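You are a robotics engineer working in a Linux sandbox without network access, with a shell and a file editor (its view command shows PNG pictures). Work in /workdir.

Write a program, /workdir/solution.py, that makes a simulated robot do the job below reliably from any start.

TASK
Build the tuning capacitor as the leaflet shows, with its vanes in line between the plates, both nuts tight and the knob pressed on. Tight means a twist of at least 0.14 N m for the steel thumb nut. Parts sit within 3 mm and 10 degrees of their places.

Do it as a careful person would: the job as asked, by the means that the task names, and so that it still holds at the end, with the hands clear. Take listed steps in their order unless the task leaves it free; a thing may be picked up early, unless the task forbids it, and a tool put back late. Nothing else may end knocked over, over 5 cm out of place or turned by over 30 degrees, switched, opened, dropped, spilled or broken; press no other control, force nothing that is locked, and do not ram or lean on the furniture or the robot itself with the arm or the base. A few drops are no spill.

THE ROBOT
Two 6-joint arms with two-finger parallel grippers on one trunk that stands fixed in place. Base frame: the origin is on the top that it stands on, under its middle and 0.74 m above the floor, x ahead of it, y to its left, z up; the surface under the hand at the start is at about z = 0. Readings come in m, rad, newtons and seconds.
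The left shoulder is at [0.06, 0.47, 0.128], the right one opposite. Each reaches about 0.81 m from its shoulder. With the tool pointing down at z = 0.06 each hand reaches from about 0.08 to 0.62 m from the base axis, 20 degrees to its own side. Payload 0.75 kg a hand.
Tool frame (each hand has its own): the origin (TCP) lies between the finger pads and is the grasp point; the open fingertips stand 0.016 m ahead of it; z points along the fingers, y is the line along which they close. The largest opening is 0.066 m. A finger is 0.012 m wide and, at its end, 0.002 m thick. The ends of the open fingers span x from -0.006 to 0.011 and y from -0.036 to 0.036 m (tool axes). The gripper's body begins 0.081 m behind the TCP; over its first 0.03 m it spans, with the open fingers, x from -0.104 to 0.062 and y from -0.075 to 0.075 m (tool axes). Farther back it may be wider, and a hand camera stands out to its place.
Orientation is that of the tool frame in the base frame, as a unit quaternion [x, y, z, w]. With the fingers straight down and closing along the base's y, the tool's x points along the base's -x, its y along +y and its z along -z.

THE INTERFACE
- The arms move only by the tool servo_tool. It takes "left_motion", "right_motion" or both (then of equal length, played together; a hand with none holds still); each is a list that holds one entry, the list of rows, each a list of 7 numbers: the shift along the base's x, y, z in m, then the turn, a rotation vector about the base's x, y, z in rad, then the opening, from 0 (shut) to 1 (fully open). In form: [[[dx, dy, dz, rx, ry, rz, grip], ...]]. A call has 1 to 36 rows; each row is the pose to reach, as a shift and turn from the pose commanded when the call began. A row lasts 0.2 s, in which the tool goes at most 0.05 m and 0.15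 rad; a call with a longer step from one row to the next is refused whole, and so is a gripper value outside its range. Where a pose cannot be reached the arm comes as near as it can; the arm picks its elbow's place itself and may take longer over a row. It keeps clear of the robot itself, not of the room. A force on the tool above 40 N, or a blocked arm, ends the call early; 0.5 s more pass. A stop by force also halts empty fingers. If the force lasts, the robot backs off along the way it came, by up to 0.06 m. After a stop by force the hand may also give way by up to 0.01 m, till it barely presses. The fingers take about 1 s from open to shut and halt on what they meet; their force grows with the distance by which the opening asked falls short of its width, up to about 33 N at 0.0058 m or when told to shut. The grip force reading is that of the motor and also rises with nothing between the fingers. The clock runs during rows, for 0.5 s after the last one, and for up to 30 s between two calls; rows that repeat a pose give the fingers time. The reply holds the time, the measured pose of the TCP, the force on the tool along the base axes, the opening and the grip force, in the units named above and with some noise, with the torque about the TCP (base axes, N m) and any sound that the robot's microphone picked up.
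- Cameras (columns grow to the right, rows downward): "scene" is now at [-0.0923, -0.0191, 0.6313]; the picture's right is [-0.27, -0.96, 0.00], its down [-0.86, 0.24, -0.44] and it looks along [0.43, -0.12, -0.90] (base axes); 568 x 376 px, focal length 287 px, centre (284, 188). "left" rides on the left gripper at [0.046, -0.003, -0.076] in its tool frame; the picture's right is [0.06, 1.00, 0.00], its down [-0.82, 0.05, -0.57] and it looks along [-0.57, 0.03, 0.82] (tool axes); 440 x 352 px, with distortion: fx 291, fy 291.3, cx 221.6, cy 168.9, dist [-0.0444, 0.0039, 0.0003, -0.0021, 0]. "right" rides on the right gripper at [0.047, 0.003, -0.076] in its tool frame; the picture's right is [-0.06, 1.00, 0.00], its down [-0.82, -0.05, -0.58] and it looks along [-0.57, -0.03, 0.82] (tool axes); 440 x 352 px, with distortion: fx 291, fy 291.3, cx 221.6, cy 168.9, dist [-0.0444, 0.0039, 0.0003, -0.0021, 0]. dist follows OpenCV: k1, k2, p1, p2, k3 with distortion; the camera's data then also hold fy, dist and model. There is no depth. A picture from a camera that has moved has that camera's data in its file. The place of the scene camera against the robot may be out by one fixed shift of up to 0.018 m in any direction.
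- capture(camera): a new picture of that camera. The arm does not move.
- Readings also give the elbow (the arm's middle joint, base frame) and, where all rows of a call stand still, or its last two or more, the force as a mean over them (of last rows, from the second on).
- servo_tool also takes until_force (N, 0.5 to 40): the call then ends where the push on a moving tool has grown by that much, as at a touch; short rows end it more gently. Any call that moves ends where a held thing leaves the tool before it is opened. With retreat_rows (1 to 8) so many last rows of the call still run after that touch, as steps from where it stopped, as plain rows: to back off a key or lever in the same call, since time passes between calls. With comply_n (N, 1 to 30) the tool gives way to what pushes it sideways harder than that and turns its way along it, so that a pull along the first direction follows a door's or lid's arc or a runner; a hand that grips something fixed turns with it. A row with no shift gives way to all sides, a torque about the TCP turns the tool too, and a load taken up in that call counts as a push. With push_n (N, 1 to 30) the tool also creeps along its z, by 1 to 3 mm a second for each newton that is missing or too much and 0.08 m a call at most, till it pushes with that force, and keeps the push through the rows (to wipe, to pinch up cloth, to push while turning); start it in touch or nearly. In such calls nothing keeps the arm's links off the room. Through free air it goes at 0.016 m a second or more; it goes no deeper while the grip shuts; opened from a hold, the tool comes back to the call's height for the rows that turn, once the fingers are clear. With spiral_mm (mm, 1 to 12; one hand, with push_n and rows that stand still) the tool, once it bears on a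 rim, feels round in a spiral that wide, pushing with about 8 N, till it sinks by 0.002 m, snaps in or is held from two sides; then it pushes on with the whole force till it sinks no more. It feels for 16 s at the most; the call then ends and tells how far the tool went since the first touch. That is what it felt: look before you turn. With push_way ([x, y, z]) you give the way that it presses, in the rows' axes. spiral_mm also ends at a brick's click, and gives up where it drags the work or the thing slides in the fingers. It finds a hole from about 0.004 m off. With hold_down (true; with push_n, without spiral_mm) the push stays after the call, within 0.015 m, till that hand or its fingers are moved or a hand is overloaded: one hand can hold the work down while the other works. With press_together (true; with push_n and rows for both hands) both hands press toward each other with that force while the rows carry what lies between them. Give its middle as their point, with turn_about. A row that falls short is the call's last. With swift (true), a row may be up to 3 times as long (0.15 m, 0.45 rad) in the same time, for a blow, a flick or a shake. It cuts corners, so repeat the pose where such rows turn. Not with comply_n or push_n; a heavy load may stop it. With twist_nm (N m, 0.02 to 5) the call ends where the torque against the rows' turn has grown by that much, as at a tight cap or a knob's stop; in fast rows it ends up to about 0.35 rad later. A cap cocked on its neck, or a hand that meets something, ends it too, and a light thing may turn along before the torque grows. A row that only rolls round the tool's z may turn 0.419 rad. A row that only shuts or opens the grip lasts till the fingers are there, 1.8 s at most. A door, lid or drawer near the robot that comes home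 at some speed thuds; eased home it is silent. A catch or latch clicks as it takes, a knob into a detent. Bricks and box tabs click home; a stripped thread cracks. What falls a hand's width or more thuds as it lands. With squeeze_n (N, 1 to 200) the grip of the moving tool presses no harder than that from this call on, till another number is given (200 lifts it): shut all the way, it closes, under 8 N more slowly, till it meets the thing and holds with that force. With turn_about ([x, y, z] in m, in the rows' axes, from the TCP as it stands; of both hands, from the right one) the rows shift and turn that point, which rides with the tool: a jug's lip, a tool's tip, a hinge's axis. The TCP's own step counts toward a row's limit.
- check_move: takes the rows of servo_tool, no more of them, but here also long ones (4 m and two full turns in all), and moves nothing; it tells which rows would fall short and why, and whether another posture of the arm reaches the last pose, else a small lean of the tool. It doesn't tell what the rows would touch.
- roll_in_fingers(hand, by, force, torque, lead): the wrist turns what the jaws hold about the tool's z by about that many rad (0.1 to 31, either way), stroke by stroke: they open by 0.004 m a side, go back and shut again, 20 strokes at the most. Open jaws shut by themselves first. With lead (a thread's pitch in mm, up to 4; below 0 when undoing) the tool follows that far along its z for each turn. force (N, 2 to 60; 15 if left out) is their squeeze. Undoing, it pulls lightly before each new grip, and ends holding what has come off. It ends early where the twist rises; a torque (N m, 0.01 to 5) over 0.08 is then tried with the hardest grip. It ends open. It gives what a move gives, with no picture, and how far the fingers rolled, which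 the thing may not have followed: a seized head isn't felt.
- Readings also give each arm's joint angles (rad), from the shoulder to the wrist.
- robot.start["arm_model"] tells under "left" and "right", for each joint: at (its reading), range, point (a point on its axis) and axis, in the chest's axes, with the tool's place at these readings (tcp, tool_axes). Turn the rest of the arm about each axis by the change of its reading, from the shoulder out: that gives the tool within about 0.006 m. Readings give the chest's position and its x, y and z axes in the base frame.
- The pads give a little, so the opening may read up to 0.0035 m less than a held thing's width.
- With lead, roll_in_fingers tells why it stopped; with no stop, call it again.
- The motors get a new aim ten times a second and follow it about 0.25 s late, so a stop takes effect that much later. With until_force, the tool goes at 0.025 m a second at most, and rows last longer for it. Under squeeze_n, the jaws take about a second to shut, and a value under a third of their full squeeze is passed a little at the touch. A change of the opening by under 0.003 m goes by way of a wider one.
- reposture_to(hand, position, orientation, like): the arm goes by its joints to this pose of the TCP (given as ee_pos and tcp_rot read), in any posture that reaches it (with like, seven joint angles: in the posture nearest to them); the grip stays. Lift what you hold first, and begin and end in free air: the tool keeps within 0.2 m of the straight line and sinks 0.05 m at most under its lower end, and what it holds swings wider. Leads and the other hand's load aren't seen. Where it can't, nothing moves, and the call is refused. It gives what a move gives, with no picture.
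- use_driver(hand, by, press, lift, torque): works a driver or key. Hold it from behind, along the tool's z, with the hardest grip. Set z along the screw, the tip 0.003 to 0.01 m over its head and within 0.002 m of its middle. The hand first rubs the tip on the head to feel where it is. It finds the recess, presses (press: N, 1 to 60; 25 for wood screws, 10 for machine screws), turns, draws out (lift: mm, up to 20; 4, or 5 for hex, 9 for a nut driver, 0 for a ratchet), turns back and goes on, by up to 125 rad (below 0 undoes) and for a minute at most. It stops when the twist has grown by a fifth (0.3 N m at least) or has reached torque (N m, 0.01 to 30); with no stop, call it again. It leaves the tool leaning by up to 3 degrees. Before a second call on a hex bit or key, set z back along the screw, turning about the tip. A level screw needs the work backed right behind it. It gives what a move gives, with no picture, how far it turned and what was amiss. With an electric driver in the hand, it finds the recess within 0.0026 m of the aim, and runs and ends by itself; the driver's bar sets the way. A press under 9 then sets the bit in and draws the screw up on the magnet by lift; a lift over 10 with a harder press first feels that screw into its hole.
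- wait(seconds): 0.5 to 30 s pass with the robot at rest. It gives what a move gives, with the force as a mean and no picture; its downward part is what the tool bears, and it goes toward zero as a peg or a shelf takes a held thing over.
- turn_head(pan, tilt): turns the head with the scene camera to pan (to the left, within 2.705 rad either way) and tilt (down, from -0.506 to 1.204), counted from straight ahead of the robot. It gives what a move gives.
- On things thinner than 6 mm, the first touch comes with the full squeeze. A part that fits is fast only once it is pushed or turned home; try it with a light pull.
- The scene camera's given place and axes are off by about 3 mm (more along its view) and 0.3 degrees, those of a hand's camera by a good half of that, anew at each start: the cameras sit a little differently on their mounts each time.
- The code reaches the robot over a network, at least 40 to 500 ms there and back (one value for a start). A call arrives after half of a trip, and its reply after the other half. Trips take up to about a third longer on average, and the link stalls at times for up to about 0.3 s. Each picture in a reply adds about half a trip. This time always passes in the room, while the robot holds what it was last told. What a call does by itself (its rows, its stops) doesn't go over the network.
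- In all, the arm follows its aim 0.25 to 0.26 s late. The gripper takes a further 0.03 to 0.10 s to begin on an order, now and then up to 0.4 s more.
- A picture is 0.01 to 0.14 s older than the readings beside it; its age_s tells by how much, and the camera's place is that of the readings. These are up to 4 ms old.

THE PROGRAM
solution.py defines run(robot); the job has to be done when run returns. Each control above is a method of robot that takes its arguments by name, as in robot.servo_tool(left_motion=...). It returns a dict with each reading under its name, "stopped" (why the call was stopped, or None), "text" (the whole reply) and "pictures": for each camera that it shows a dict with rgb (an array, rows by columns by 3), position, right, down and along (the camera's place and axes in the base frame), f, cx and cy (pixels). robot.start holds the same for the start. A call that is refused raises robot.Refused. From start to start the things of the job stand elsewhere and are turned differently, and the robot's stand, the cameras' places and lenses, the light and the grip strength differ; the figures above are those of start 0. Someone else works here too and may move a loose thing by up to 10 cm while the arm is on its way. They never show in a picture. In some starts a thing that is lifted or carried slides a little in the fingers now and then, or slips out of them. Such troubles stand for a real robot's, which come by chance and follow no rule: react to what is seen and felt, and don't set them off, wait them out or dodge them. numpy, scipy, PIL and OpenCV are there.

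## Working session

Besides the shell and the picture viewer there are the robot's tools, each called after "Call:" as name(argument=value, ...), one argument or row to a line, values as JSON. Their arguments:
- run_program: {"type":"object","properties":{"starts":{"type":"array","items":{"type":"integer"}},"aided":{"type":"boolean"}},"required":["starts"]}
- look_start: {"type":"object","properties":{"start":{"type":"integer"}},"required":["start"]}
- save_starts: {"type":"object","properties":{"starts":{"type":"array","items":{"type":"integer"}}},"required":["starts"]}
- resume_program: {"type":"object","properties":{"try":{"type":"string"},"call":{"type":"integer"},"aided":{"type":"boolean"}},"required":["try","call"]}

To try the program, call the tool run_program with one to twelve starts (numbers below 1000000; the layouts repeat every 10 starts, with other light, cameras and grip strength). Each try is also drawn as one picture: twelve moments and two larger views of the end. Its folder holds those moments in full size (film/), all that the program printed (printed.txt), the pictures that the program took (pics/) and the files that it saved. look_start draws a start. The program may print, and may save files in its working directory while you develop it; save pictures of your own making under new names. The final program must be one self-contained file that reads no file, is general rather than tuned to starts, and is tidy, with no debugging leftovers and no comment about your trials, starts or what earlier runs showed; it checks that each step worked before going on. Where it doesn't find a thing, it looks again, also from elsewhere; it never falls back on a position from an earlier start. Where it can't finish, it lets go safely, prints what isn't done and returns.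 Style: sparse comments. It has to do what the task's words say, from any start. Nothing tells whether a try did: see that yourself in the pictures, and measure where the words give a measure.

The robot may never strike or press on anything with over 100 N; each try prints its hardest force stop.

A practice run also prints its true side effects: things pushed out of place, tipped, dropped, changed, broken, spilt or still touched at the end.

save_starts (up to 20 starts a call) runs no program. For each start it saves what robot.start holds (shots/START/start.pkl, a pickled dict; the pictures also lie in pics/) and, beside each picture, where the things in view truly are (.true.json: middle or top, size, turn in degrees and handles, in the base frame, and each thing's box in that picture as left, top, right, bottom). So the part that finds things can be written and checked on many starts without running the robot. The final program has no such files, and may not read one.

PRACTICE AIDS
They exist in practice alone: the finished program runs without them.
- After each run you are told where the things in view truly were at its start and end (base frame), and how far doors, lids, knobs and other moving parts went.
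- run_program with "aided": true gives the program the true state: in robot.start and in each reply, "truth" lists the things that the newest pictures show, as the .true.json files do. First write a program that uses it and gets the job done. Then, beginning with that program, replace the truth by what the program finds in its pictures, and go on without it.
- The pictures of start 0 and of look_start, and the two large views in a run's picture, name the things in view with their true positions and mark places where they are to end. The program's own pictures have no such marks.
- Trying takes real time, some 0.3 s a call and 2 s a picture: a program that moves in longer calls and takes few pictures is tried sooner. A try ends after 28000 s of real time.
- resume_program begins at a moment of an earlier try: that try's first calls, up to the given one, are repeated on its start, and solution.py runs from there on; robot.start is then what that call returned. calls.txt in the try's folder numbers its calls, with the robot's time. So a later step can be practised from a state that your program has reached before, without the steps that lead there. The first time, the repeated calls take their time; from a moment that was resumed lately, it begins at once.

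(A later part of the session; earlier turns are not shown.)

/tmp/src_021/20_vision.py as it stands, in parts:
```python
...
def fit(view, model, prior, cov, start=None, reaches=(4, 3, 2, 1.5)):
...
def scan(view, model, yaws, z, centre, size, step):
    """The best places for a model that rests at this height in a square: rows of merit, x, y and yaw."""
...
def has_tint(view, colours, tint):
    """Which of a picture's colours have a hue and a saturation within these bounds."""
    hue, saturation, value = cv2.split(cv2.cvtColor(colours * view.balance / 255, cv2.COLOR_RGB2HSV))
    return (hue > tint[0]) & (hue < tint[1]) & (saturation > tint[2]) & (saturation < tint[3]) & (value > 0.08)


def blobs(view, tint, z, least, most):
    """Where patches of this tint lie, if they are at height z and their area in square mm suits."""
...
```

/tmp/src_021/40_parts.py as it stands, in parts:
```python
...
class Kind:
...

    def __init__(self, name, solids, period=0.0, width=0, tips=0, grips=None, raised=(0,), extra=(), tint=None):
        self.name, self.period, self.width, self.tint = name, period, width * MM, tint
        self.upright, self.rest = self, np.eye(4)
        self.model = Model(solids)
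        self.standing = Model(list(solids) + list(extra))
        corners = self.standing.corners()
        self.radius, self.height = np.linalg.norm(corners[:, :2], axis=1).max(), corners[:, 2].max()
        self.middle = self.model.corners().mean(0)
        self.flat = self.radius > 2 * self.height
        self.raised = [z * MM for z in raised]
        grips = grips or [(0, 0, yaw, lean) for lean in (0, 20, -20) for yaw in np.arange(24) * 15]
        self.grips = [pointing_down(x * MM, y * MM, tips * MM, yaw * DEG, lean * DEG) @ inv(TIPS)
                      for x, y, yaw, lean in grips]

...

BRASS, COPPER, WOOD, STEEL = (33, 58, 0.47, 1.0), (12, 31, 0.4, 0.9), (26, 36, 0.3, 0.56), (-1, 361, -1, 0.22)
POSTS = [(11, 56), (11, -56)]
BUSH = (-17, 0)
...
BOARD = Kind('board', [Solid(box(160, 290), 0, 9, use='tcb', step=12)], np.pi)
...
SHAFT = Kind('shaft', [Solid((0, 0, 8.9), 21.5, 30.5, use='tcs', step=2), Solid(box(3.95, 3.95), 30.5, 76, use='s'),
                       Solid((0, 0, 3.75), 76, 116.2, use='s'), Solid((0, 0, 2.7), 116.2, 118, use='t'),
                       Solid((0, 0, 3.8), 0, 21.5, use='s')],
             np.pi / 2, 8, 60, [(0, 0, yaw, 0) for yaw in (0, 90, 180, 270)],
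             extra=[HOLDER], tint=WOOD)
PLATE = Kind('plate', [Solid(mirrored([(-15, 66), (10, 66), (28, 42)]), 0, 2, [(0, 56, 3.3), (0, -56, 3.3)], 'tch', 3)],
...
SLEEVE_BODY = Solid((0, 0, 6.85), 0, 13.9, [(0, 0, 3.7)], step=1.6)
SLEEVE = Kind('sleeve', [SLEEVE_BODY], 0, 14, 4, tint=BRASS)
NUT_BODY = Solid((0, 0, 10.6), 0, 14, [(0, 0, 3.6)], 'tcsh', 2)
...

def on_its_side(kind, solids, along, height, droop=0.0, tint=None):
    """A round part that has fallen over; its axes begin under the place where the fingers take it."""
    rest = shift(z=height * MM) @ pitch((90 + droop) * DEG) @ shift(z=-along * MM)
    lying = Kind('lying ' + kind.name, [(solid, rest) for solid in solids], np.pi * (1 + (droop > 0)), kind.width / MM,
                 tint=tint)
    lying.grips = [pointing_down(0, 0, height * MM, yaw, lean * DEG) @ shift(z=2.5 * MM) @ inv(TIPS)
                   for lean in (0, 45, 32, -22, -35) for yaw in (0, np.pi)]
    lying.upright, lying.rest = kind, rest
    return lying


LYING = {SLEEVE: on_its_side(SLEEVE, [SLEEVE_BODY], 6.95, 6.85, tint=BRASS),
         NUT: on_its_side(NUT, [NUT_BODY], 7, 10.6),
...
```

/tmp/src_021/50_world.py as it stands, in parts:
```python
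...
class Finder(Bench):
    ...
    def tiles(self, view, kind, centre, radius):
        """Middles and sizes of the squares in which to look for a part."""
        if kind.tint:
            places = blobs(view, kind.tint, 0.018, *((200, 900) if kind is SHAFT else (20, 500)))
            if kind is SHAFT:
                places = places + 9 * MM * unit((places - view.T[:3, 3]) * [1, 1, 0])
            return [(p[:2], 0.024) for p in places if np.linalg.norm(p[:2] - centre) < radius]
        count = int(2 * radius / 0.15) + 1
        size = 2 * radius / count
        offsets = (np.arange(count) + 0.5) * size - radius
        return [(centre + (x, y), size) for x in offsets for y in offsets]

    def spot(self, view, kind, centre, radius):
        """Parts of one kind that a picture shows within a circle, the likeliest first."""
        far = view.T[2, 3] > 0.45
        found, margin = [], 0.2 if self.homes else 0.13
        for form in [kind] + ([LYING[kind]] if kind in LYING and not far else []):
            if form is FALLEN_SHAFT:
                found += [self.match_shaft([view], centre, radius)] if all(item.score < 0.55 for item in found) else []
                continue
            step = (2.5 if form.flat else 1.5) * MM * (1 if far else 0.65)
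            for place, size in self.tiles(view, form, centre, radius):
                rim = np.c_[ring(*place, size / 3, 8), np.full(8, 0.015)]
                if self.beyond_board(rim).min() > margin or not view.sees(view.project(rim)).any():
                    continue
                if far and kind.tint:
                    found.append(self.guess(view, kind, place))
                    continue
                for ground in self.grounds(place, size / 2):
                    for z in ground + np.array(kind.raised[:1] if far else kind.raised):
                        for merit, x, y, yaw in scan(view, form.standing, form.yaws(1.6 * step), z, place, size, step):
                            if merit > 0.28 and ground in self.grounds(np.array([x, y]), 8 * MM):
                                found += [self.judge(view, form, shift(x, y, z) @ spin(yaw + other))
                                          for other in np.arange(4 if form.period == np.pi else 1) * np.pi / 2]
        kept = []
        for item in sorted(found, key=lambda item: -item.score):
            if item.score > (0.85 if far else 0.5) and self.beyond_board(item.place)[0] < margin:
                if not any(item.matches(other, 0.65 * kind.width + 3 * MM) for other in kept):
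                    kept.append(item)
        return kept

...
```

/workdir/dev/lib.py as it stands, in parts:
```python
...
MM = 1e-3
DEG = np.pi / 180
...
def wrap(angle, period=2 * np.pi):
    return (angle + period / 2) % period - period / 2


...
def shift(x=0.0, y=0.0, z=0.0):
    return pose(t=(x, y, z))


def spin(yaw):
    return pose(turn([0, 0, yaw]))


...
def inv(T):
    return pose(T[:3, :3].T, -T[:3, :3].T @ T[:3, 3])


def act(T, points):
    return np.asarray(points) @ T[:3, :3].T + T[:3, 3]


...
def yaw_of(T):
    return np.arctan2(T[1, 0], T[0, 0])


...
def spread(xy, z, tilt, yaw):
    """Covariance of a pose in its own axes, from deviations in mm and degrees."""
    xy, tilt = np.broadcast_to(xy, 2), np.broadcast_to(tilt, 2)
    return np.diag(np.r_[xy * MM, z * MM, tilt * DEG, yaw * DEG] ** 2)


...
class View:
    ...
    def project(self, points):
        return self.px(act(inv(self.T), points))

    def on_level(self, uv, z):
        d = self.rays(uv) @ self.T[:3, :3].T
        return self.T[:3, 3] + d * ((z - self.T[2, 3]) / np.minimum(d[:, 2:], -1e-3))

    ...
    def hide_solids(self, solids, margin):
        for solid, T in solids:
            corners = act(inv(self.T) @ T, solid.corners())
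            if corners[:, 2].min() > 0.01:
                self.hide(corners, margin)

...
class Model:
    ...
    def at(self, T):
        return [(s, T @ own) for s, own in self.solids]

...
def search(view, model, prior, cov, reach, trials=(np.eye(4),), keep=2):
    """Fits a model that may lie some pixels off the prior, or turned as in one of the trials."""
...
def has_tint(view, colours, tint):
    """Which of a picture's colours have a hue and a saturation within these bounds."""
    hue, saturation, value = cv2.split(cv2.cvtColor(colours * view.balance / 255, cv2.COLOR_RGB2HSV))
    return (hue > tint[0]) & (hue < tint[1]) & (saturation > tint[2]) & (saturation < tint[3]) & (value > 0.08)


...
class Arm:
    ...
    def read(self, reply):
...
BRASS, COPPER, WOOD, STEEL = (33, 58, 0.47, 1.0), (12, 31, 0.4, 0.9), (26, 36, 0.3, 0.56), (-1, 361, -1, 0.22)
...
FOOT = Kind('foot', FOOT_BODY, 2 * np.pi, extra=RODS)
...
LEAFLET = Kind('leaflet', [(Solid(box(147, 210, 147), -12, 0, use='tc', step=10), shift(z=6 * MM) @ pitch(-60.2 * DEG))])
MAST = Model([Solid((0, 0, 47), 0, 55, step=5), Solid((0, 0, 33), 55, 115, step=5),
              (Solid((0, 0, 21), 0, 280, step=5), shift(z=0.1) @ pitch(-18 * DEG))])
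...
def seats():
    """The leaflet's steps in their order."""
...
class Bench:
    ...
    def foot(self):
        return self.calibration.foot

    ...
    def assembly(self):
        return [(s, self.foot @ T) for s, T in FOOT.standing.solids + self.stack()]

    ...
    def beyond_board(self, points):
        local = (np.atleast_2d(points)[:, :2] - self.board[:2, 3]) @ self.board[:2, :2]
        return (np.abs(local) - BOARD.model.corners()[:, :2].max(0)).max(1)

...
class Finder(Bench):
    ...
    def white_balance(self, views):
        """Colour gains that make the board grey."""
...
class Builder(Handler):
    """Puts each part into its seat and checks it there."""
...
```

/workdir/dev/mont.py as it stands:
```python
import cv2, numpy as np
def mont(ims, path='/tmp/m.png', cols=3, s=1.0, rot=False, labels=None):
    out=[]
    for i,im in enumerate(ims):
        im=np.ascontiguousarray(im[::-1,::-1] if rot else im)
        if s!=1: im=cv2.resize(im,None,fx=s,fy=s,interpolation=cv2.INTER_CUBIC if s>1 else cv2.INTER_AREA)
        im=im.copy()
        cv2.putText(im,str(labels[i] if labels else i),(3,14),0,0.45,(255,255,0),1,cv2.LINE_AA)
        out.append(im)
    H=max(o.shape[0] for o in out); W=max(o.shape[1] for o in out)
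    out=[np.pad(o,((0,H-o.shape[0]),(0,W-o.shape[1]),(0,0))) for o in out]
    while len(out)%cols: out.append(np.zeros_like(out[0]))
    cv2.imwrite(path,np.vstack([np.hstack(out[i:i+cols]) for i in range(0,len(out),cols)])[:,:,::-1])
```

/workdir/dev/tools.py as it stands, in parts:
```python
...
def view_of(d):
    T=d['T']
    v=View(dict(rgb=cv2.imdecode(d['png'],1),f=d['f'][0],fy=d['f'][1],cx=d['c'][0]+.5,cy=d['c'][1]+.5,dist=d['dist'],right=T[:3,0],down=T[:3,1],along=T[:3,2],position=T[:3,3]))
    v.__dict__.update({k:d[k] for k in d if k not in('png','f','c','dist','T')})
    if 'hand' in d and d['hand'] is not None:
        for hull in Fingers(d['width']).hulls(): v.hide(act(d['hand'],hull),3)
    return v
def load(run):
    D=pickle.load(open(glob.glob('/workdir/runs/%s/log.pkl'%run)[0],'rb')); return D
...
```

```bash
cd /workdir; cat > dev/setlib.py <<'E'
exec(open('/workdir/dev/tools.py').read())
import json
S=pickle.load(open('/tmp/set.pkl','rb'))
def truth(start): return json.load(open('/workdir/shots/%d/pics/000_scene.true.json'%(start%10)))['things']
def finder(s):
    h=Builder.__new__(Builder); h.items,h.built,h.fixtures=[],[],MAST.at(np.eye(4)); h.todo=seats(); h.homes,h.misses,h.failed=[],[],[]
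    h.calibration=type('C',(),{})(); h.calibration.foot=s['foot']; h.board=shift(.219,-.064)
    v=view_of(s['first'])
    found=search(v,FOOT.standing,inv(v.T)@h.foot,spread(12,10,.15,.7),14); v.T=h.foot@inv(found.T)
    h.first_view=h.plan_view=v
    return h,v
uniq=list({s['start']:s for s in S}.values())
E
cat > /tmp/s1.py <<'E'
exec(open('/workdir/dev/setlib.py').read())
ims=[]
for s in S:
    if s['start']%10!=3: continue
    h,v=finder(s); v.balance=h.white_balance([v])
    u,w=np.rint(v.project(np.array([[-.031,.1,.012]]))[0]).astype(int)
    hsv=cv2.cvtColor(v.img*v.balance/255,cv2.COLOR_RGB2HSV)
    m=has_tint(v,v.img,BRASS)
    print(s['run'],u,w,m[w-8:w+8,u-8:u+8].sum(),v.balance)
    crop=cv2.resize(v.rgb[w-12:w+12,u-12:u+12],None,fx=10,fy=10,interpolation=cv2.INTER_NEAREST)
    mk=cv2.resize(np.uint8(m[w-12:w+12,u-12:u+12])*255,None,fx=10,fy=10,interpolation=cv2.INTER_NEAREST)
    ims.append(np.vstack([crop,np.dstack([mk]*3)]))
    if s['run']=='021_start63':
        for k in range(3): print(np.rint(hsv[w-6:w+7,u-6:u+7,k]*[1,100,100][k]).astype(int))
cv2.imwrite('/tmp/m.png',np.hstack(ims)[...,::-1])
E
python3 /tmp/s1.py
```

```text
013_start23 240 264 11 [1.05 0.97 0.98]
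017_start23 241 265 10 [1.05 0.97 0.98]
018_start33 230 288 16 [0.99 1.   1.01]
019_start23 240 264 10 [1.05 0.97 0.98]
020_start23 241 264 10 [1.05 0.97 0.98]
021_start53 224 284 18 [0.98 1.   1.03]
021_start63 230 296 4 [0.99 1.   1.01]
[[41 41 40 41 42 43 43 43 41 40 38 38 39]
 [41 41 42 43 46 47 47 47 45 42 39 39 40]
 [41 43 45 48 53 54 55 56 49 44 41 40 40]
 [42 45 50 55 48 42 44 55 53 46 42 40 40]
 [43 48 56 58 41 41 46 52 56 44 41 40 40]
 [43 47 52 56 41 42 47 56 56 43 40 39 39]
 [42 45 50 56 50 44 49 56 50 43 40 38 38]
 [41 44 49 55 55 54 55 56 47 41 39 38 38]
 [40 42 45 47 47 46 47 46 42 40 39 38 39]
 [39 40 41 41 42 42 42 42 41 39 38 39 40]
 [39 38 38 39 40 40 40 39 40 39 38 39 40]
 [39 37 37 38 39 40 39 39 39 39 38 38 39]
 [38 37 37 38 40 41 40 39 40 39 38 38 38]]
[[16 16 17 20 23 25 25 22 18 17 16 16 16]
 [16 18 22 27 32 29 31 29 25 19 17 16 17]
 [17 20 26 29 26 24 23 24 37 26 18 17 17]
 [18 23 28 28 33 43 36 24 29 34 20 17 17]
 [19 26 27 27 40 55 54 33 25 35 20 17 17]
 [19 27 30 28 46 54 49 27 25 37 20 17 17]
 [19 25 30 28 42 45 33 26 36 40 20 17 17]
 [18 22 28 26 26 25 26 27 29 22 18 17 17]
 [17 18 22 27 33 31 35 37 25 17 17 17 17]
 [16 17 18 21 24 26 26 23 18 16 16 16 17]
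 [16 16 17 17 18 19 19 17 16 16 17 17 17]
 [16 17 17 17 17 17 17 16 16 16 17 17 17]
 [17 17 17 17 17 17 17 17 17 17 17 17 17]]
[[80 79 79 77 74 77 75 72 73 72 73 75 75]
 [80 79 76 75 70 84 77 71 68 70 70 71 72]
 [77 77 79 87 88 84 82 83 57 64 69 69 70]
 [77 77 86 92 73 39 40 83 80 53 66 68 69]
 [76 77 93 85 36 33 40 78 83 39 64 70 70]
 [77 79 92 84 34 35 46 85 80 38 65 70 70]
 [77 79 88 89 57 46 75 88 60 44 67 70 70]
 [77 76 79 90 86 85 89 78 41 61 70 70 70]
 [79 77 76 78 74 84 72 57 58 72 72 72 72]
 [80 79 78 79 78 78 75 72 75 76 74 75 75]
 [81 80 79 79 78 77 75 75 75 76 75 76 76]
 [81 80 80 80 79 78 77 77 77 77 78 78 78]
 [81 80 79 79 79 78 77 77 77 77 78 78 78]]
```

```bash
cd /workdir; cat > /tmp/s2.py <<'E'
exec(open('/workdir/dev/setlib.py').read())
def mask_of(v,boxes):
    return np.any([has_tint(v,v.img,b) for b in boxes],0)
def cands(h,v,boxes):
    mask = cv2.morphologyEx(v.free * mask_of(v,boxes), cv2.MORPH_CLOSE, np.ones((3, 3), np.uint8))
    count, _, stats, middles = cv2.connectedComponentsWithStats(mask)
    places = v.on_level(middles[1:], .018)
    area = stats[1:, 4] * (act(inv(v.T), places)[:, 2] / v.f[0] / MM) ** 2
    ok=(h.beyond_board(places)<.2)&(np.linalg.norm(places[:,:2]-h.board[:2,3],axis=1)<.45)
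    return places[ok,:2],area[ok]
V=[]
for s in uniq:
    h,v=finder(s); v.balance=h.white_balance([v]); v.hide_solids(h.assembly()+h.fixtures+LEAFLET.model.at(shift(.431,-.091)),2)
    T=np.array([t['centre'][:2] for t in truth(s['start']) if 'sleeve' in t['name']])
    hsv=cv2.cvtColor(v.img*v.balance/255,cv2.COLOR_RGB2HSV)
    P=np.array([(x,y,0) for x in (-.04,0,.03) for y in (-.25,-.15,.15,.22)]); u,w=np.rint(v.project(P)).astype(int).T
    print(s['start'],len(T),'table',np.median(hsv[w,u],0),hsv[w,u,1].max(),end=' | ')
    for boxes in ([BRASS],[BRASS,(45,62,.24,1)],[BRASS,(47,62,.22,1)]):
        p,a=cands(h,v,boxes); d=np.linalg.norm(p[:,None]-T,axis=2)
        ar=[a[d[:,k]<.012].max(initial=0) for k in range(len(T))]
        print('min %d max %d false %d'%(min(ar),max(ar),((d.min(1)>.015)&(a>20)&(a<500)).sum()),end=' | ')
    print()
E
python3 /tmp/s2.py
```

```text
20 8 table [39.45  0.17  0.72] 0.17408866 | min 108 max 142 false 1 | min 108 max 142 false 1 | min 108 max 142 false 1 | 
21 8 table [45.27  0.15  1.  ] 0.17334038 | min 86 max 136 false 0 | min 86 max 136 false 0 | min 86 max 136 false 0 | 
22 1 table [39.44  0.16  0.84] 0.3495357 | min 118 max 118 false 7 | min 118 max 118 false 7 | min 118 max 118 false 7 | 
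23 8 table [38.05  0.18  0.68] 0.18723488 | min 76 max 180 false 0 | min 76 max 180 false 4 | min 76 max 180 false 5 | 
24 7 table [39.53  0.17  0.83] 0.35359076 | min 0 max 190 false 2 | min 0 max 190 false 2 | min 0 max 190 false 2 | 
25 1 table [41.31  0.17  0.69] 0.17256226 | min 75 max 75 false 7 | min 75 max 75 false 7 | min 75 max 75 false 7 | 
26 8 table [38.99  0.19  0.82] 0.19166724 | min 103 max 140 false 0 | min 103 max 140 false 0 | min 103 max 140 false 0 | 
27 8 table [41.31  0.16  0.73] 0.16573586 | min 69 max 178 false 0 | min 69 max 178 false 0 | min 69 max 178 false 0 | 
28 1 table [39.76  0.17  0.76] 0.18000509 | min 117 max 117 false 7 | min 117 max 117 false 7 | min 117 max 117 false 7 | 
29 3 table [41.29  0.16  0.68] 0.22542287 | min 100 max 134 false 6 | min 100 max 134 false 6 | min 100 max 134 false 6 | 
30 8 table [39.44  0.18  0.72] 0.18275242 | min 104 max 172 false 0 | min 104 max 172 false 0 | min 104 max 172 false 0 | 
31 8 table [38.75  0.17  0.79] 0.17248139 | min 100 max 174 false 1 | min 100 max 174 false 4 | min 100 max 174 false 1 | 
32 1 table [42.85  0.15  0.86] 0.27605256 | min 71 max 71 false 7 | min 71 max 71 false 7 | min 71 max 71 false 7 | 
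33 8 table [40.04  0.17  0.76] 0.17627974 | min 79 max 171 false 0 | min 122 max 229 false 0 | min 122 max 175 false 0 | 
34 7 table [40.57  0.17  0.84] 0.40755555 | min 0 max 143 false 1 | min 0 max 190 false 1 | min 0 max 143 false 1 | 
35 1 table [39.63  0.18  0.87] 0.18409951 | min 50 max 50 false 7 | min 50 max 50 false 7 | min 50 max 50 false 7 | 
36 8 table [40.86  0.17  0.86] 0.1731711 | min 95 max 169 false 0 | min 95 max 169 false 0 | min 95 max 169 false 0 | 
37 8 table [39.27  0.17  0.66] 0.1740716 | min 102 max 178 false 0 | min 102 max 178 false 0 | min 102 max 178 false 0 | 
38 1 table [39.99  0.16  0.7 ] 0.1686816 | min 112 max 112 false 7 | min 112 max 112 false 7 | min 112 max 112 false 7 | 
39 3 table [39.66  0.17  0.77] 0.28310445 | min 123 max 141 false 5 | min 123 max 141 false 5 | min 123 max 141 false 5 | 
40 8 table [39.75  0.17  0.79] 0.17471422 | min 81 max 189 false 0 | min 81 max 189 false 0 | min 81 max 189 false 0 | 
41 8 table [40.84  0.17  0.72] 0.17456715 | min 125 max 167 false 1 | min 125 max 167 false 1 | min 125 max 167 false 1 | 
44 7 table [38.01  0.18  0.83] 0.540542 | min 0 max 197 false 2 | min 0 max 197 false 2 | min 0 max 197 false 2 | 
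46 8 table [39.29  0.17  0.8 ] 0.17583051 | min 101 max 191 false 0 | min 101 max 191 false 0 | min 101 max 191 false 0 | 
50 8 table [39.43  0.17  0.81] 0.17394118 | min 40 max 124 false 0 | min 40 max 124 false 0 | min 40 max 124 false 0 | 
51 8 table [41.46  0.16  0.72] 0.1660729 | min 92 max 176 false 0 | min 92 max 176 false 0 | min 92 max 176 false 0 | 
52 1 table [39.74  0.16  0.9 ] 0.33771586 | min 97 max 97 false 7 | min 97 max 97 false 7 | min 97 max 97 false 7 | 
53 8 table [40.91  0.16  0.84] 0.17048247 | min 87 max 158 false 0 | min 111 max 158 false 0 | min 95 max 158 false 0 | 
54 7 table [39.54  0.16  0.84] 0.4751757 | min 0 max 184 false 2 | min 0 max 184 false 2 | min 0 max 184 false 2 | 
55 1 table [39.41  0.17  0.63] 0.18580198 | min 94 max 94 false 7 | min 94 max 94 false 7 | min 94 max 94 false 7 | 
56 8 table [39.24  0.17  0.69] 0.1757701 | min 109 max 152 false 0 | min 109 max 152 false 0 | min 109 max 152 false 0 | 
57 8 table [39.6   0.16  0.73] 0.17333636 | min 110 max 194 false 0 | min 110 max 224 false 0 | min 110 max 194 false 0 | 
58 1 table [37.57  0.18  0.76] 0.18703109 | min 140 max 140 false 7 | min 140 max 140 false 7 | min 140 max 140 false 7 | 
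59 3 table [40.7   0.15  0.85] 0.18933578 | min 103 max 112 false 4 | min 103 max 112 false 5 | min 103 max 112 false 5 | 
63 8 table [40.25  0.17  0.82] 0.17631745 | min 16 max 192 false 1 | min 82 max 225 false 1 | min 82 max 192 false 1 | 
65 1 table [38.89  0.18  0.72] 0.17977779 | min 145 max 145 false 8 | min 145 max 145 false 8 | min 145 max 145 false 8 | 
```

```bash
cd /workdir; cat > /tmp/s3.py <<'E'
exec(open('/tmp/s2.py').read().split('V=[]')[0])
ims=[]
for s in uniq:
    if s['start'] not in (23,31,44,21): continue
    h,v=finder(s); v.balance=h.white_balance([v]); v.hide_solids(h.assembly()+h.fixtures+LEAFLET.model.at(shift(.431,-.091)),2)
    T=np.array([t['centre'] for t in truth(s['start']) if 'sleeve' in t['name']])
    im=cv2.resize(v.rgb,None,fx=2,fy=2,interpolation=cv2.INTER_CUBIC)
    g=cv2.resize(np.uint8(has_tint(v,v.img,(45,62,.24,1))),None,fx=2,fy=2,interpolation=0)>0; im[g]=(255,0,255)
    p,a=cands(h,v,[BRASS,(45,62,.24,1)])
    for uv in v.project(np.c_[p,0*a+.018])[(a>20)&(a<500)]: cv2.circle(im,tuple(np.rint(uv*2).astype(int).tolist()),12,(0,255,0))
    for uv in v.project(T): cv2.circle(im,tuple(np.rint(uv*2).astype(int).tolist()),16,(0,0,255))
    ims.append(im[120:680,150:1000])
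cv2.imwrite('/tmp/m.png',np.vstack([np.hstack(ims[:2]),np.hstack(ims[2:])])[...,::-1])
E
python3 /tmp/s3.py
```

```text
(no output)
```

View /tmp/m.png

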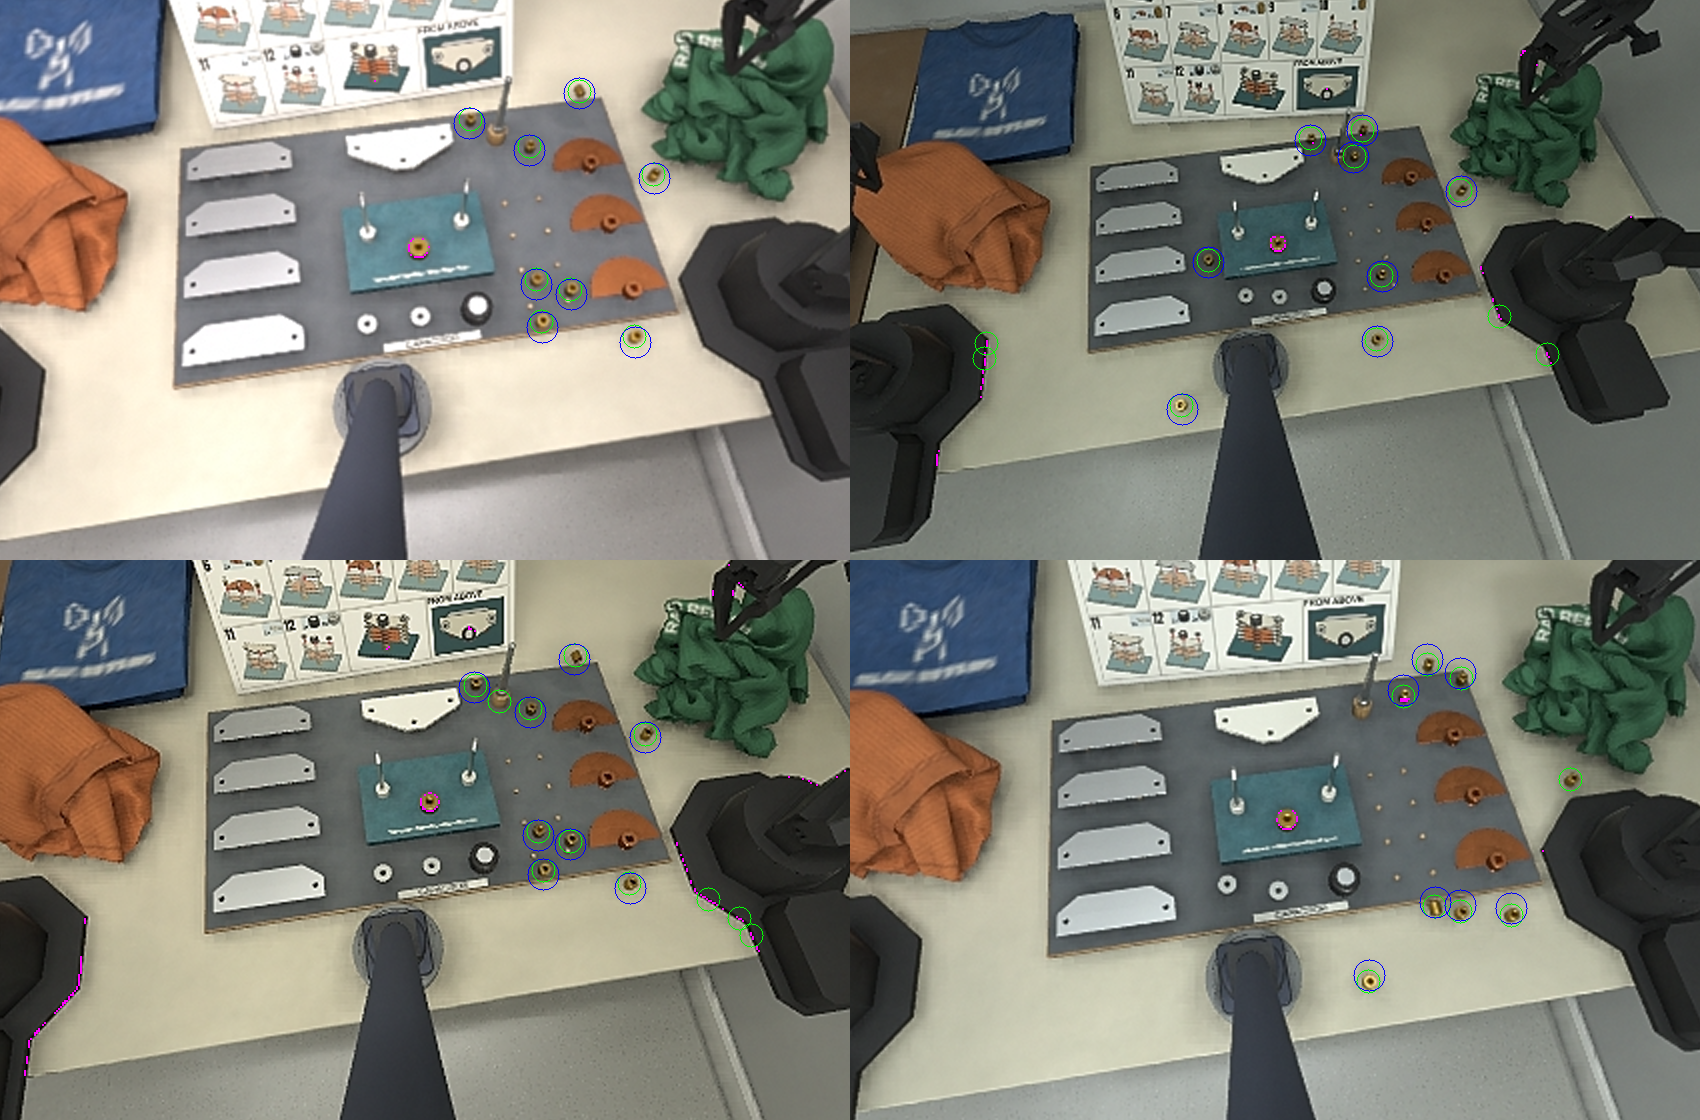

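```bash
cd /workdir; cp -r src /tmp/src_021b; python3 - <<'E'
import re
def sub(f,a,b,n=1):
    s=open(f).read(); assert s.count(a)>=1,(f,a); 
    if n==1: assert s.count(a)==1,(f,a,s.count(a))
    open(f,'w').write(s.replace(a,b))
sub('src/20_vision.py','''    """Which of a picture's colours have a hue and a saturation within these bounds."""
    hue, saturation, value = cv2.split(cv2.cvtColor(colours * view.balance / 255, cv2.COLOR_RGB2HSV))
    return (hue > tint[0]) & (hue < tint[1]) & (saturation > tint[2]) & (saturation < tint[3]) & (value > 0.08)
''','''    """Which of a picture's colours have this tint: bounds of the hue and the saturation, and the least value."""
    hue, saturation, value = cv2.split(cv2.cvtColor(colours * view.balance / 255, cv2.COLOR_RGB2HSV))
    return (hue > tint[0]) & (hue < tint[1]) & (saturation > tint[2]) & (saturation < tint[3]) & (value > tint[4])
''')
sub('src/40_parts.py','''BRASS, COPPER, WOOD, STEEL = (33, 58, 0.47, 1.0), (12, 31, 0.4, 0.9), (26, 36, 0.3, 0.56), (-1, 361, -1, 0.22)
''','''BRASS, GLARING_BRASS = (33, 58, 0.47, 1.0, 0.08), (45, 62, 0.22, 1.0, 0.55)
COPPER, WOOD, STEEL = (12, 31, 0.4, 0.9, 0.08), (26, 36, 0.3, 0.56, 0.08), (-1, 361, -1, 0.22, 0.08)
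''')
sub('src/40_parts.py','extra=(), tint=None):\n        self.name, self.period, self.width, self.tint = name, period, width * MM, tint','extra=(), tints=()):\n        self.name, self.period, self.width, self.tints = name, period, width * MM, tints')
sub('src/40_parts.py','tint=WOOD','tints=[WOOD]')
sub('src/40_parts.py','0, 14, 4, tint=BRASS)','0, 14, 4, tints=[BRASS, GLARING_BRASS])')
sub('src/40_parts.py','droop=0.0, tint=None)','droop=0.0, tints=())')
sub('src/40_parts.py','tint=tint)','tints=tints)')
sub('src/40_parts.py','6.85, tint=BRASS)','6.85, tints=SLEEVE.tints)')
sub('src/50_world.py','''        if kind.tint:
            places = blobs(view, kind.tint, 0.018, *((200, 900) if kind is SHAFT else (20, 500)))
''','''        if kind.tints:
            areas = (200, 900) if kind is SHAFT else (20, 500)
            places = np.vstack([blobs(view, tint, 0.018, *areas) for tint in kind.tints])
''')
sub('src/50_world.py','if far and kind.tint:','if far and kind.tints:')
E
cat > /tmp/b2.py <<'E'
exec(open('/workdir/dev/setlib.py').read())
import time
for s in uniq:
    h,v=finder(s)
    prior = inv(v.T) @ h.foot @ shift(z=-BOARD.height)
    f = search(v, BOARD.model, prior, spread(40, 0.5, 0.1, 3), 30, [spin(a * DEG) for a in (0, -4, 4, 90)])
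    t=time.time()
    rows=scan(v,BOARD.model,np.arange(0,180,.75)*DEG,0.0,h.foot[:2,3],0.25,3*MM)
    fits=[fit(v,BOARD.model,inv(v.T)@shift(x,y,0)@spin(yaw),spread(6,6,.4,3)) for _,x,y,yaw in rows]
    g=max(fits,key=lambda f:f.score); Tg=v.T@g.T; Tf=v.T@f.T
    print(s['start'],'old %.2f'%f.score,Tf[:3,3]*1e3,'%.1f'%(wrap(yaw_of(Tf),np.pi)/DEG),'| new',rows[:,0],[round(f.score,2) for f in fits],Tg[:3,3]*1e3,'%.1f'%(wrap(yaw_of(Tg),np.pi)/DEG),'foot',h.foot[:2,3]*1e3,'%.1f'%(yaw_of(h.foot)/DEG),'%.1fs'%(time.time()-t))
E
python3 /tmp/b2.py
```

```text
20 old 0.51 [225.94 -68.94  -0.5 ] -0.4 | new [0.66 0.49 0.48] [np.float32(0.93), np.float32(0.67), np.float32(0.64)] [222.51 -68.1   -3.48] -0.5 foot [194.98 -67.77] -0.5 0.2s
21 old 0.73 [223.9  -66.13  -0.33] -0.2 | new [0.71 0.54 0.53] [np.float32(0.95), np.float32(0.71), np.float32(0.68)] [225.81 -65.09  -3.67] -0.2 foot [198.31 -65.06] -0.2 0.2s
22 old 0.88 [221.52 -68.89  -0.41] -0.8 | new [0.68 0.5  0.48] [np.float32(0.85), np.float32(0.53), np.float32(0.66)] [222.39 -69.03  -2.08] -0.7 foot [195.42 -69.08] -0.8 0.2s
23 old 0.95 [221.83 -64.89  -0.33] -0.4 | new [0.66 0.48 0.48] [np.float32(0.87), np.float32(0.65), np.float32(0.65)] [223.57 -64.63  -2.89] -0.4 foot [195.77 -64.29] -0.6 0.2s
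24 old 0.57 [217.24 -63.58  -0.48] -0.1 | new [0.66 0.49 0.48] [np.float32(0.9), np.float32(0.63), np.float32(0.57)] [213.36 -62.69  -4.02] -0.1 foot [185.71 -62.78] -0.1 0.2s
25 old 0.79 [222.33 -60.67  -0.36] 0.1 | new [0.66 0.48 0.47] [np.float32(0.88), np.float32(0.62), np.float32(0.64)] [227.13 -60.32  -4.67] 0.2 foot [195.57 -60.72] 0.3 0.2s
26 old 0.87 [221.97 -64.97  -0.6 ] -0.0 | new [0.67 0.51 0.48] [np.float32(0.96), np.float32(0.67), np.float32(0.66)] [223.56 -64.14  -3.63] -0.1 foot [195.98 -63.79] -0.1 0.2s
27 old 0.83 [220.76 -66.39  -0.18] -0.6 | new [0.67 0.49 0.48] [np.float32(0.86), np.float32(0.66), np.float32(0.58)] [222.71 -65.02  -4.09] -0.7 foot [194.36 -63.88] -0.8 0.2s
28 old 0.87 [217.78 -61.91  -0.56] 0.1 | new [0.67 0.51 0.49] [np.float32(0.95), np.float32(0.71), np.float32(0.68)] [219.07 -61.88  -3.35] 0.2 foot [191.81 -62.51] -0.0 0.2s
29 old 0.78 [211.91 -64.31  -0.31] -0.2 | new [0.65 0.48 0.48] [np.float32(0.94), np.float32(0.69), np.float32(0.68)] [213.82 -63.25  -3.81] -0.2 foot [186.11 -62.89] -0.1 0.2s
30 old 0.84 [221.95 -66.77  -0.44] -0.4 | new [0.66 0.49 0.49] [np.float32(0.84), np.float32(0.55), np.float32(0.54)] [224.18 -66.7   -3.98] -0.3 foot [195.11 -67.06] -0.4 0.2s
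31 old 0.96 [224.54 -66.82  -0.64] -0.1 | new [0.67 0.5  0.5 ] [np.float32(0.94), np.float32(0.68), np.float32(0.68)] [225.64 -66.53  -2.87] -0.3 foot [198.46 -65.97] -0.3 0.2s
32 old 0.93 [220.82 -70.4   -0.39] -0.9 | new [0.68 0.5  0.49] [np.float32(0.8), np.float32(0.62), np.float32(0.56)] [222.58 -69.95  -3.17] -0.9 foot [194.65 -68.98] -0.8 0.2s
33 old 0.82 [221.01 -64.67  -0.47] -0.5 | new [0.67 0.5  0.49] [np.float32(0.85), np.float32(0.64), np.float32(0.6)] [222.18 -64.36  -3.18] -0.5 foot [194.38 -64.58] -0.5 0.2s
34 old 0.85 [211.76 -64.81  -0.27] -0.4 | new [0.69 0.51 0.5 ] [np.float32(0.92), np.float32(0.66), np.float32(0.68)] [213.23 -63.88  -3.49] -0.4 foot [185.56 -62.94] -0.5 0.2s
35 old 0.94 [222.76 -62.59  -0.39] 0.0 | new [0.68 0.51 0.51] [np.float32(0.93), np.float32(0.73), np.float32(0.69)] [224.5  -62.06  -3.5 ] 0.0 foot [196.89 -61.32] -0.0 0.2s
36 old 0.85 [220.65 -64.69  -0.64] -0.1 | new [0.69 0.51 0.51] [np.float32(0.89), np.float32(0.69), np.float32(0.67)] [221.37 -64.41  -2.7 ] -0.1 foot [193.89 -64.38] -0.1 0.2s
37 old 0.81 [222.42 -65.37  -0.41] -0.4 | new [0.65 0.49 0.48] [np.float32(0.94), np.float32(0.68), np.float32(0.7)] [224.19 -64.53  -3.7 ] -0.3 foot [196.44 -64.39] -0.4 0.2s
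38 old 0.96 [217.52 -63.6   -0.54] 0.0 | new [0.66 0.5  0.48] [np.float32(0.92), np.float32(0.66), np.float32(0.68)] [218.92 -63.08  -3.22] -0.0 foot [191.25 -62.51] 0.0 0.2s
39 old 0.91 [212.18 -63.04  -0.48] -0.1 | new [0.65 0.48 0.48] [np.float32(0.92), np.float32(0.66), np.float32(0.64)] [213.9  -62.59  -3.15] -0.2 foot [186.43 -62.32] -0.1 0.2s
40 old 0.97 [223.28 -68.09  -0.42] -0.5 | new [0.68 0.51 0.49] [np.float32(0.96), np.float32(0.72), np.float32(0.68)] [224.31 -67.82  -2.6 ] -0.6 foot [197.3 -67.5] -0.6 0.2s
41 old 0.82 [225.36 -67.05  -0.55] -0.1 | new [0.65 0.49 0.47] [np.float32(0.86), np.float32(0.67), np.float32(0.63)] [226.82 -66.03  -3.48] -0.2 foot [198.79 -65.73] -0.2 0.2s
44 old 0.60 [215.58 -62.8   -0.7 ] -0.1 | new [0.66 0.48 0.48] [np.float32(0.75), np.float32(0.63), np.float32(0.54)] [215.28 -62.17  -4.54] -0.2 foot [184.62 -62.33] -0.2 0.3s
46 old 0.91 [221.97 -64.17  -0.78] -0.2 | new [0.65 0.5  0.49] [np.float32(0.88), np.float32(0.63), np.float32(0.61)] [223.12 -63.66  -3.31] -0.3 foot [195.62 -63.47] -0.3 0.2s
50 old 0.97 [224.08 -67.75  -0.31] -0.5 | new [0.69 0.51 0.5 ] [np.float32(0.94), np.float32(0.7), np.float32(0.65)] [225.12 -67.85  -2.27] -0.4 foot [198.19 -67.73] -0.5 0.2s
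51 old 0.90 [225.03 -67.16  -0.25] -0.2 | new [0.67 0.5  0.47] [np.float32(0.94), np.float32(0.67), np.float32(0.66)] [226.55 -66.41  -3.24] -0.4 foot [198.95 -65.67] -0.3 0.2s
52 old 0.99 [220.71 -69.48  -0.38] -0.7 | new [0.71 0.51 0.51] [np.float32(0.95), np.float32(0.71), np.float32(0.71)] [221.82 -69.24  -2.69] -0.7 foot [194.88 -68.76] -0.7 0.2s
53 old 0.45 [219.9  -64.91  -0.09] 1.0 | new [0.66 0.5  0.49] [np.float32(0.79), np.float32(0.49), np.float32(0.51)] [226.83 -65.08  -5.39] -0.6 foot [195.61 -64.81] -0.6 0.2s
54 old 0.55 [217.32 -64.4   -0.67] -0.3 | new [0.67 0.5  0.49] [np.float32(0.87), np.float32(0.56), np.float32(0.61)] [214.28 -63.85  -3.18] -0.5 foot [186.67 -63.51] -0.4 0.2s
55 old 0.97 [221.78 -60.42  -0.33] 0.2 | new [0.64 0.48 0.47] [np.float32(0.94), np.float32(0.66), np.float32(0.66)] [222.82 -60.51  -2.22] 0.2 foot [195.88 -60.77] 0.2 0.2s
56 old 0.92 [220.97 -63.93  -0.44] -0.2 | new [0.66 0.49 0.49] [np.float32(0.94), np.float32(0.67), np.float32(0.73)] [221.57 -63.82  -2.29] -0.2 foot [194.48 -63.72] -0.3 0.2s
57 old 0.62 [220.92 -64.25  -0.48] -1.2 | new [0.66 0.48 0.48] [np.float32(0.94), np.float32(0.69), np.float32(0.68)] [220.48 -64.55  -3.39] -0.6 foot [192.85 -64.19] -0.7 0.2s
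58 old 0.82 [218.86 -64.74  -0.62] -0.0 | new [0.64 0.5  0.48] [np.float32(0.91), np.float32(0.65), np.float32(0.67)] [220.74 -63.4   -4.25] -0.0 foot [192.61 -63.21] 0.1 0.2s
59 old 0.93 [212.91 -63.56  -0.27] -0.2 | new [0.7  0.52 0.5 ] [np.float32(0.92), np.float32(0.69), np.float32(0.72)] [214.41 -62.96  -3.27] -0.2 foot [186.89 -62.47] -0.2 0.2s
63 old 0.93 [219.53 -64.17  -0.66] -0.4 | new [0.67 0.5  0.48] [np.float32(0.88), np.float32(0.7), np.float32(0.55)] [220.51 -64.12  -2.74] -0.4 foot [193.2  -64.06] -0.4 0.2s
65 old 0.95 [222.18 -60.74  -0.34] 0.1 | new [0.65 0.49 0.48] [np.float32(0.83), np.float32(0.63), np.float32(0.6)] [223.7  -60.48  -2.74] 0.1 foot [196.04 -61.1 ] 0.1 0.2s
```

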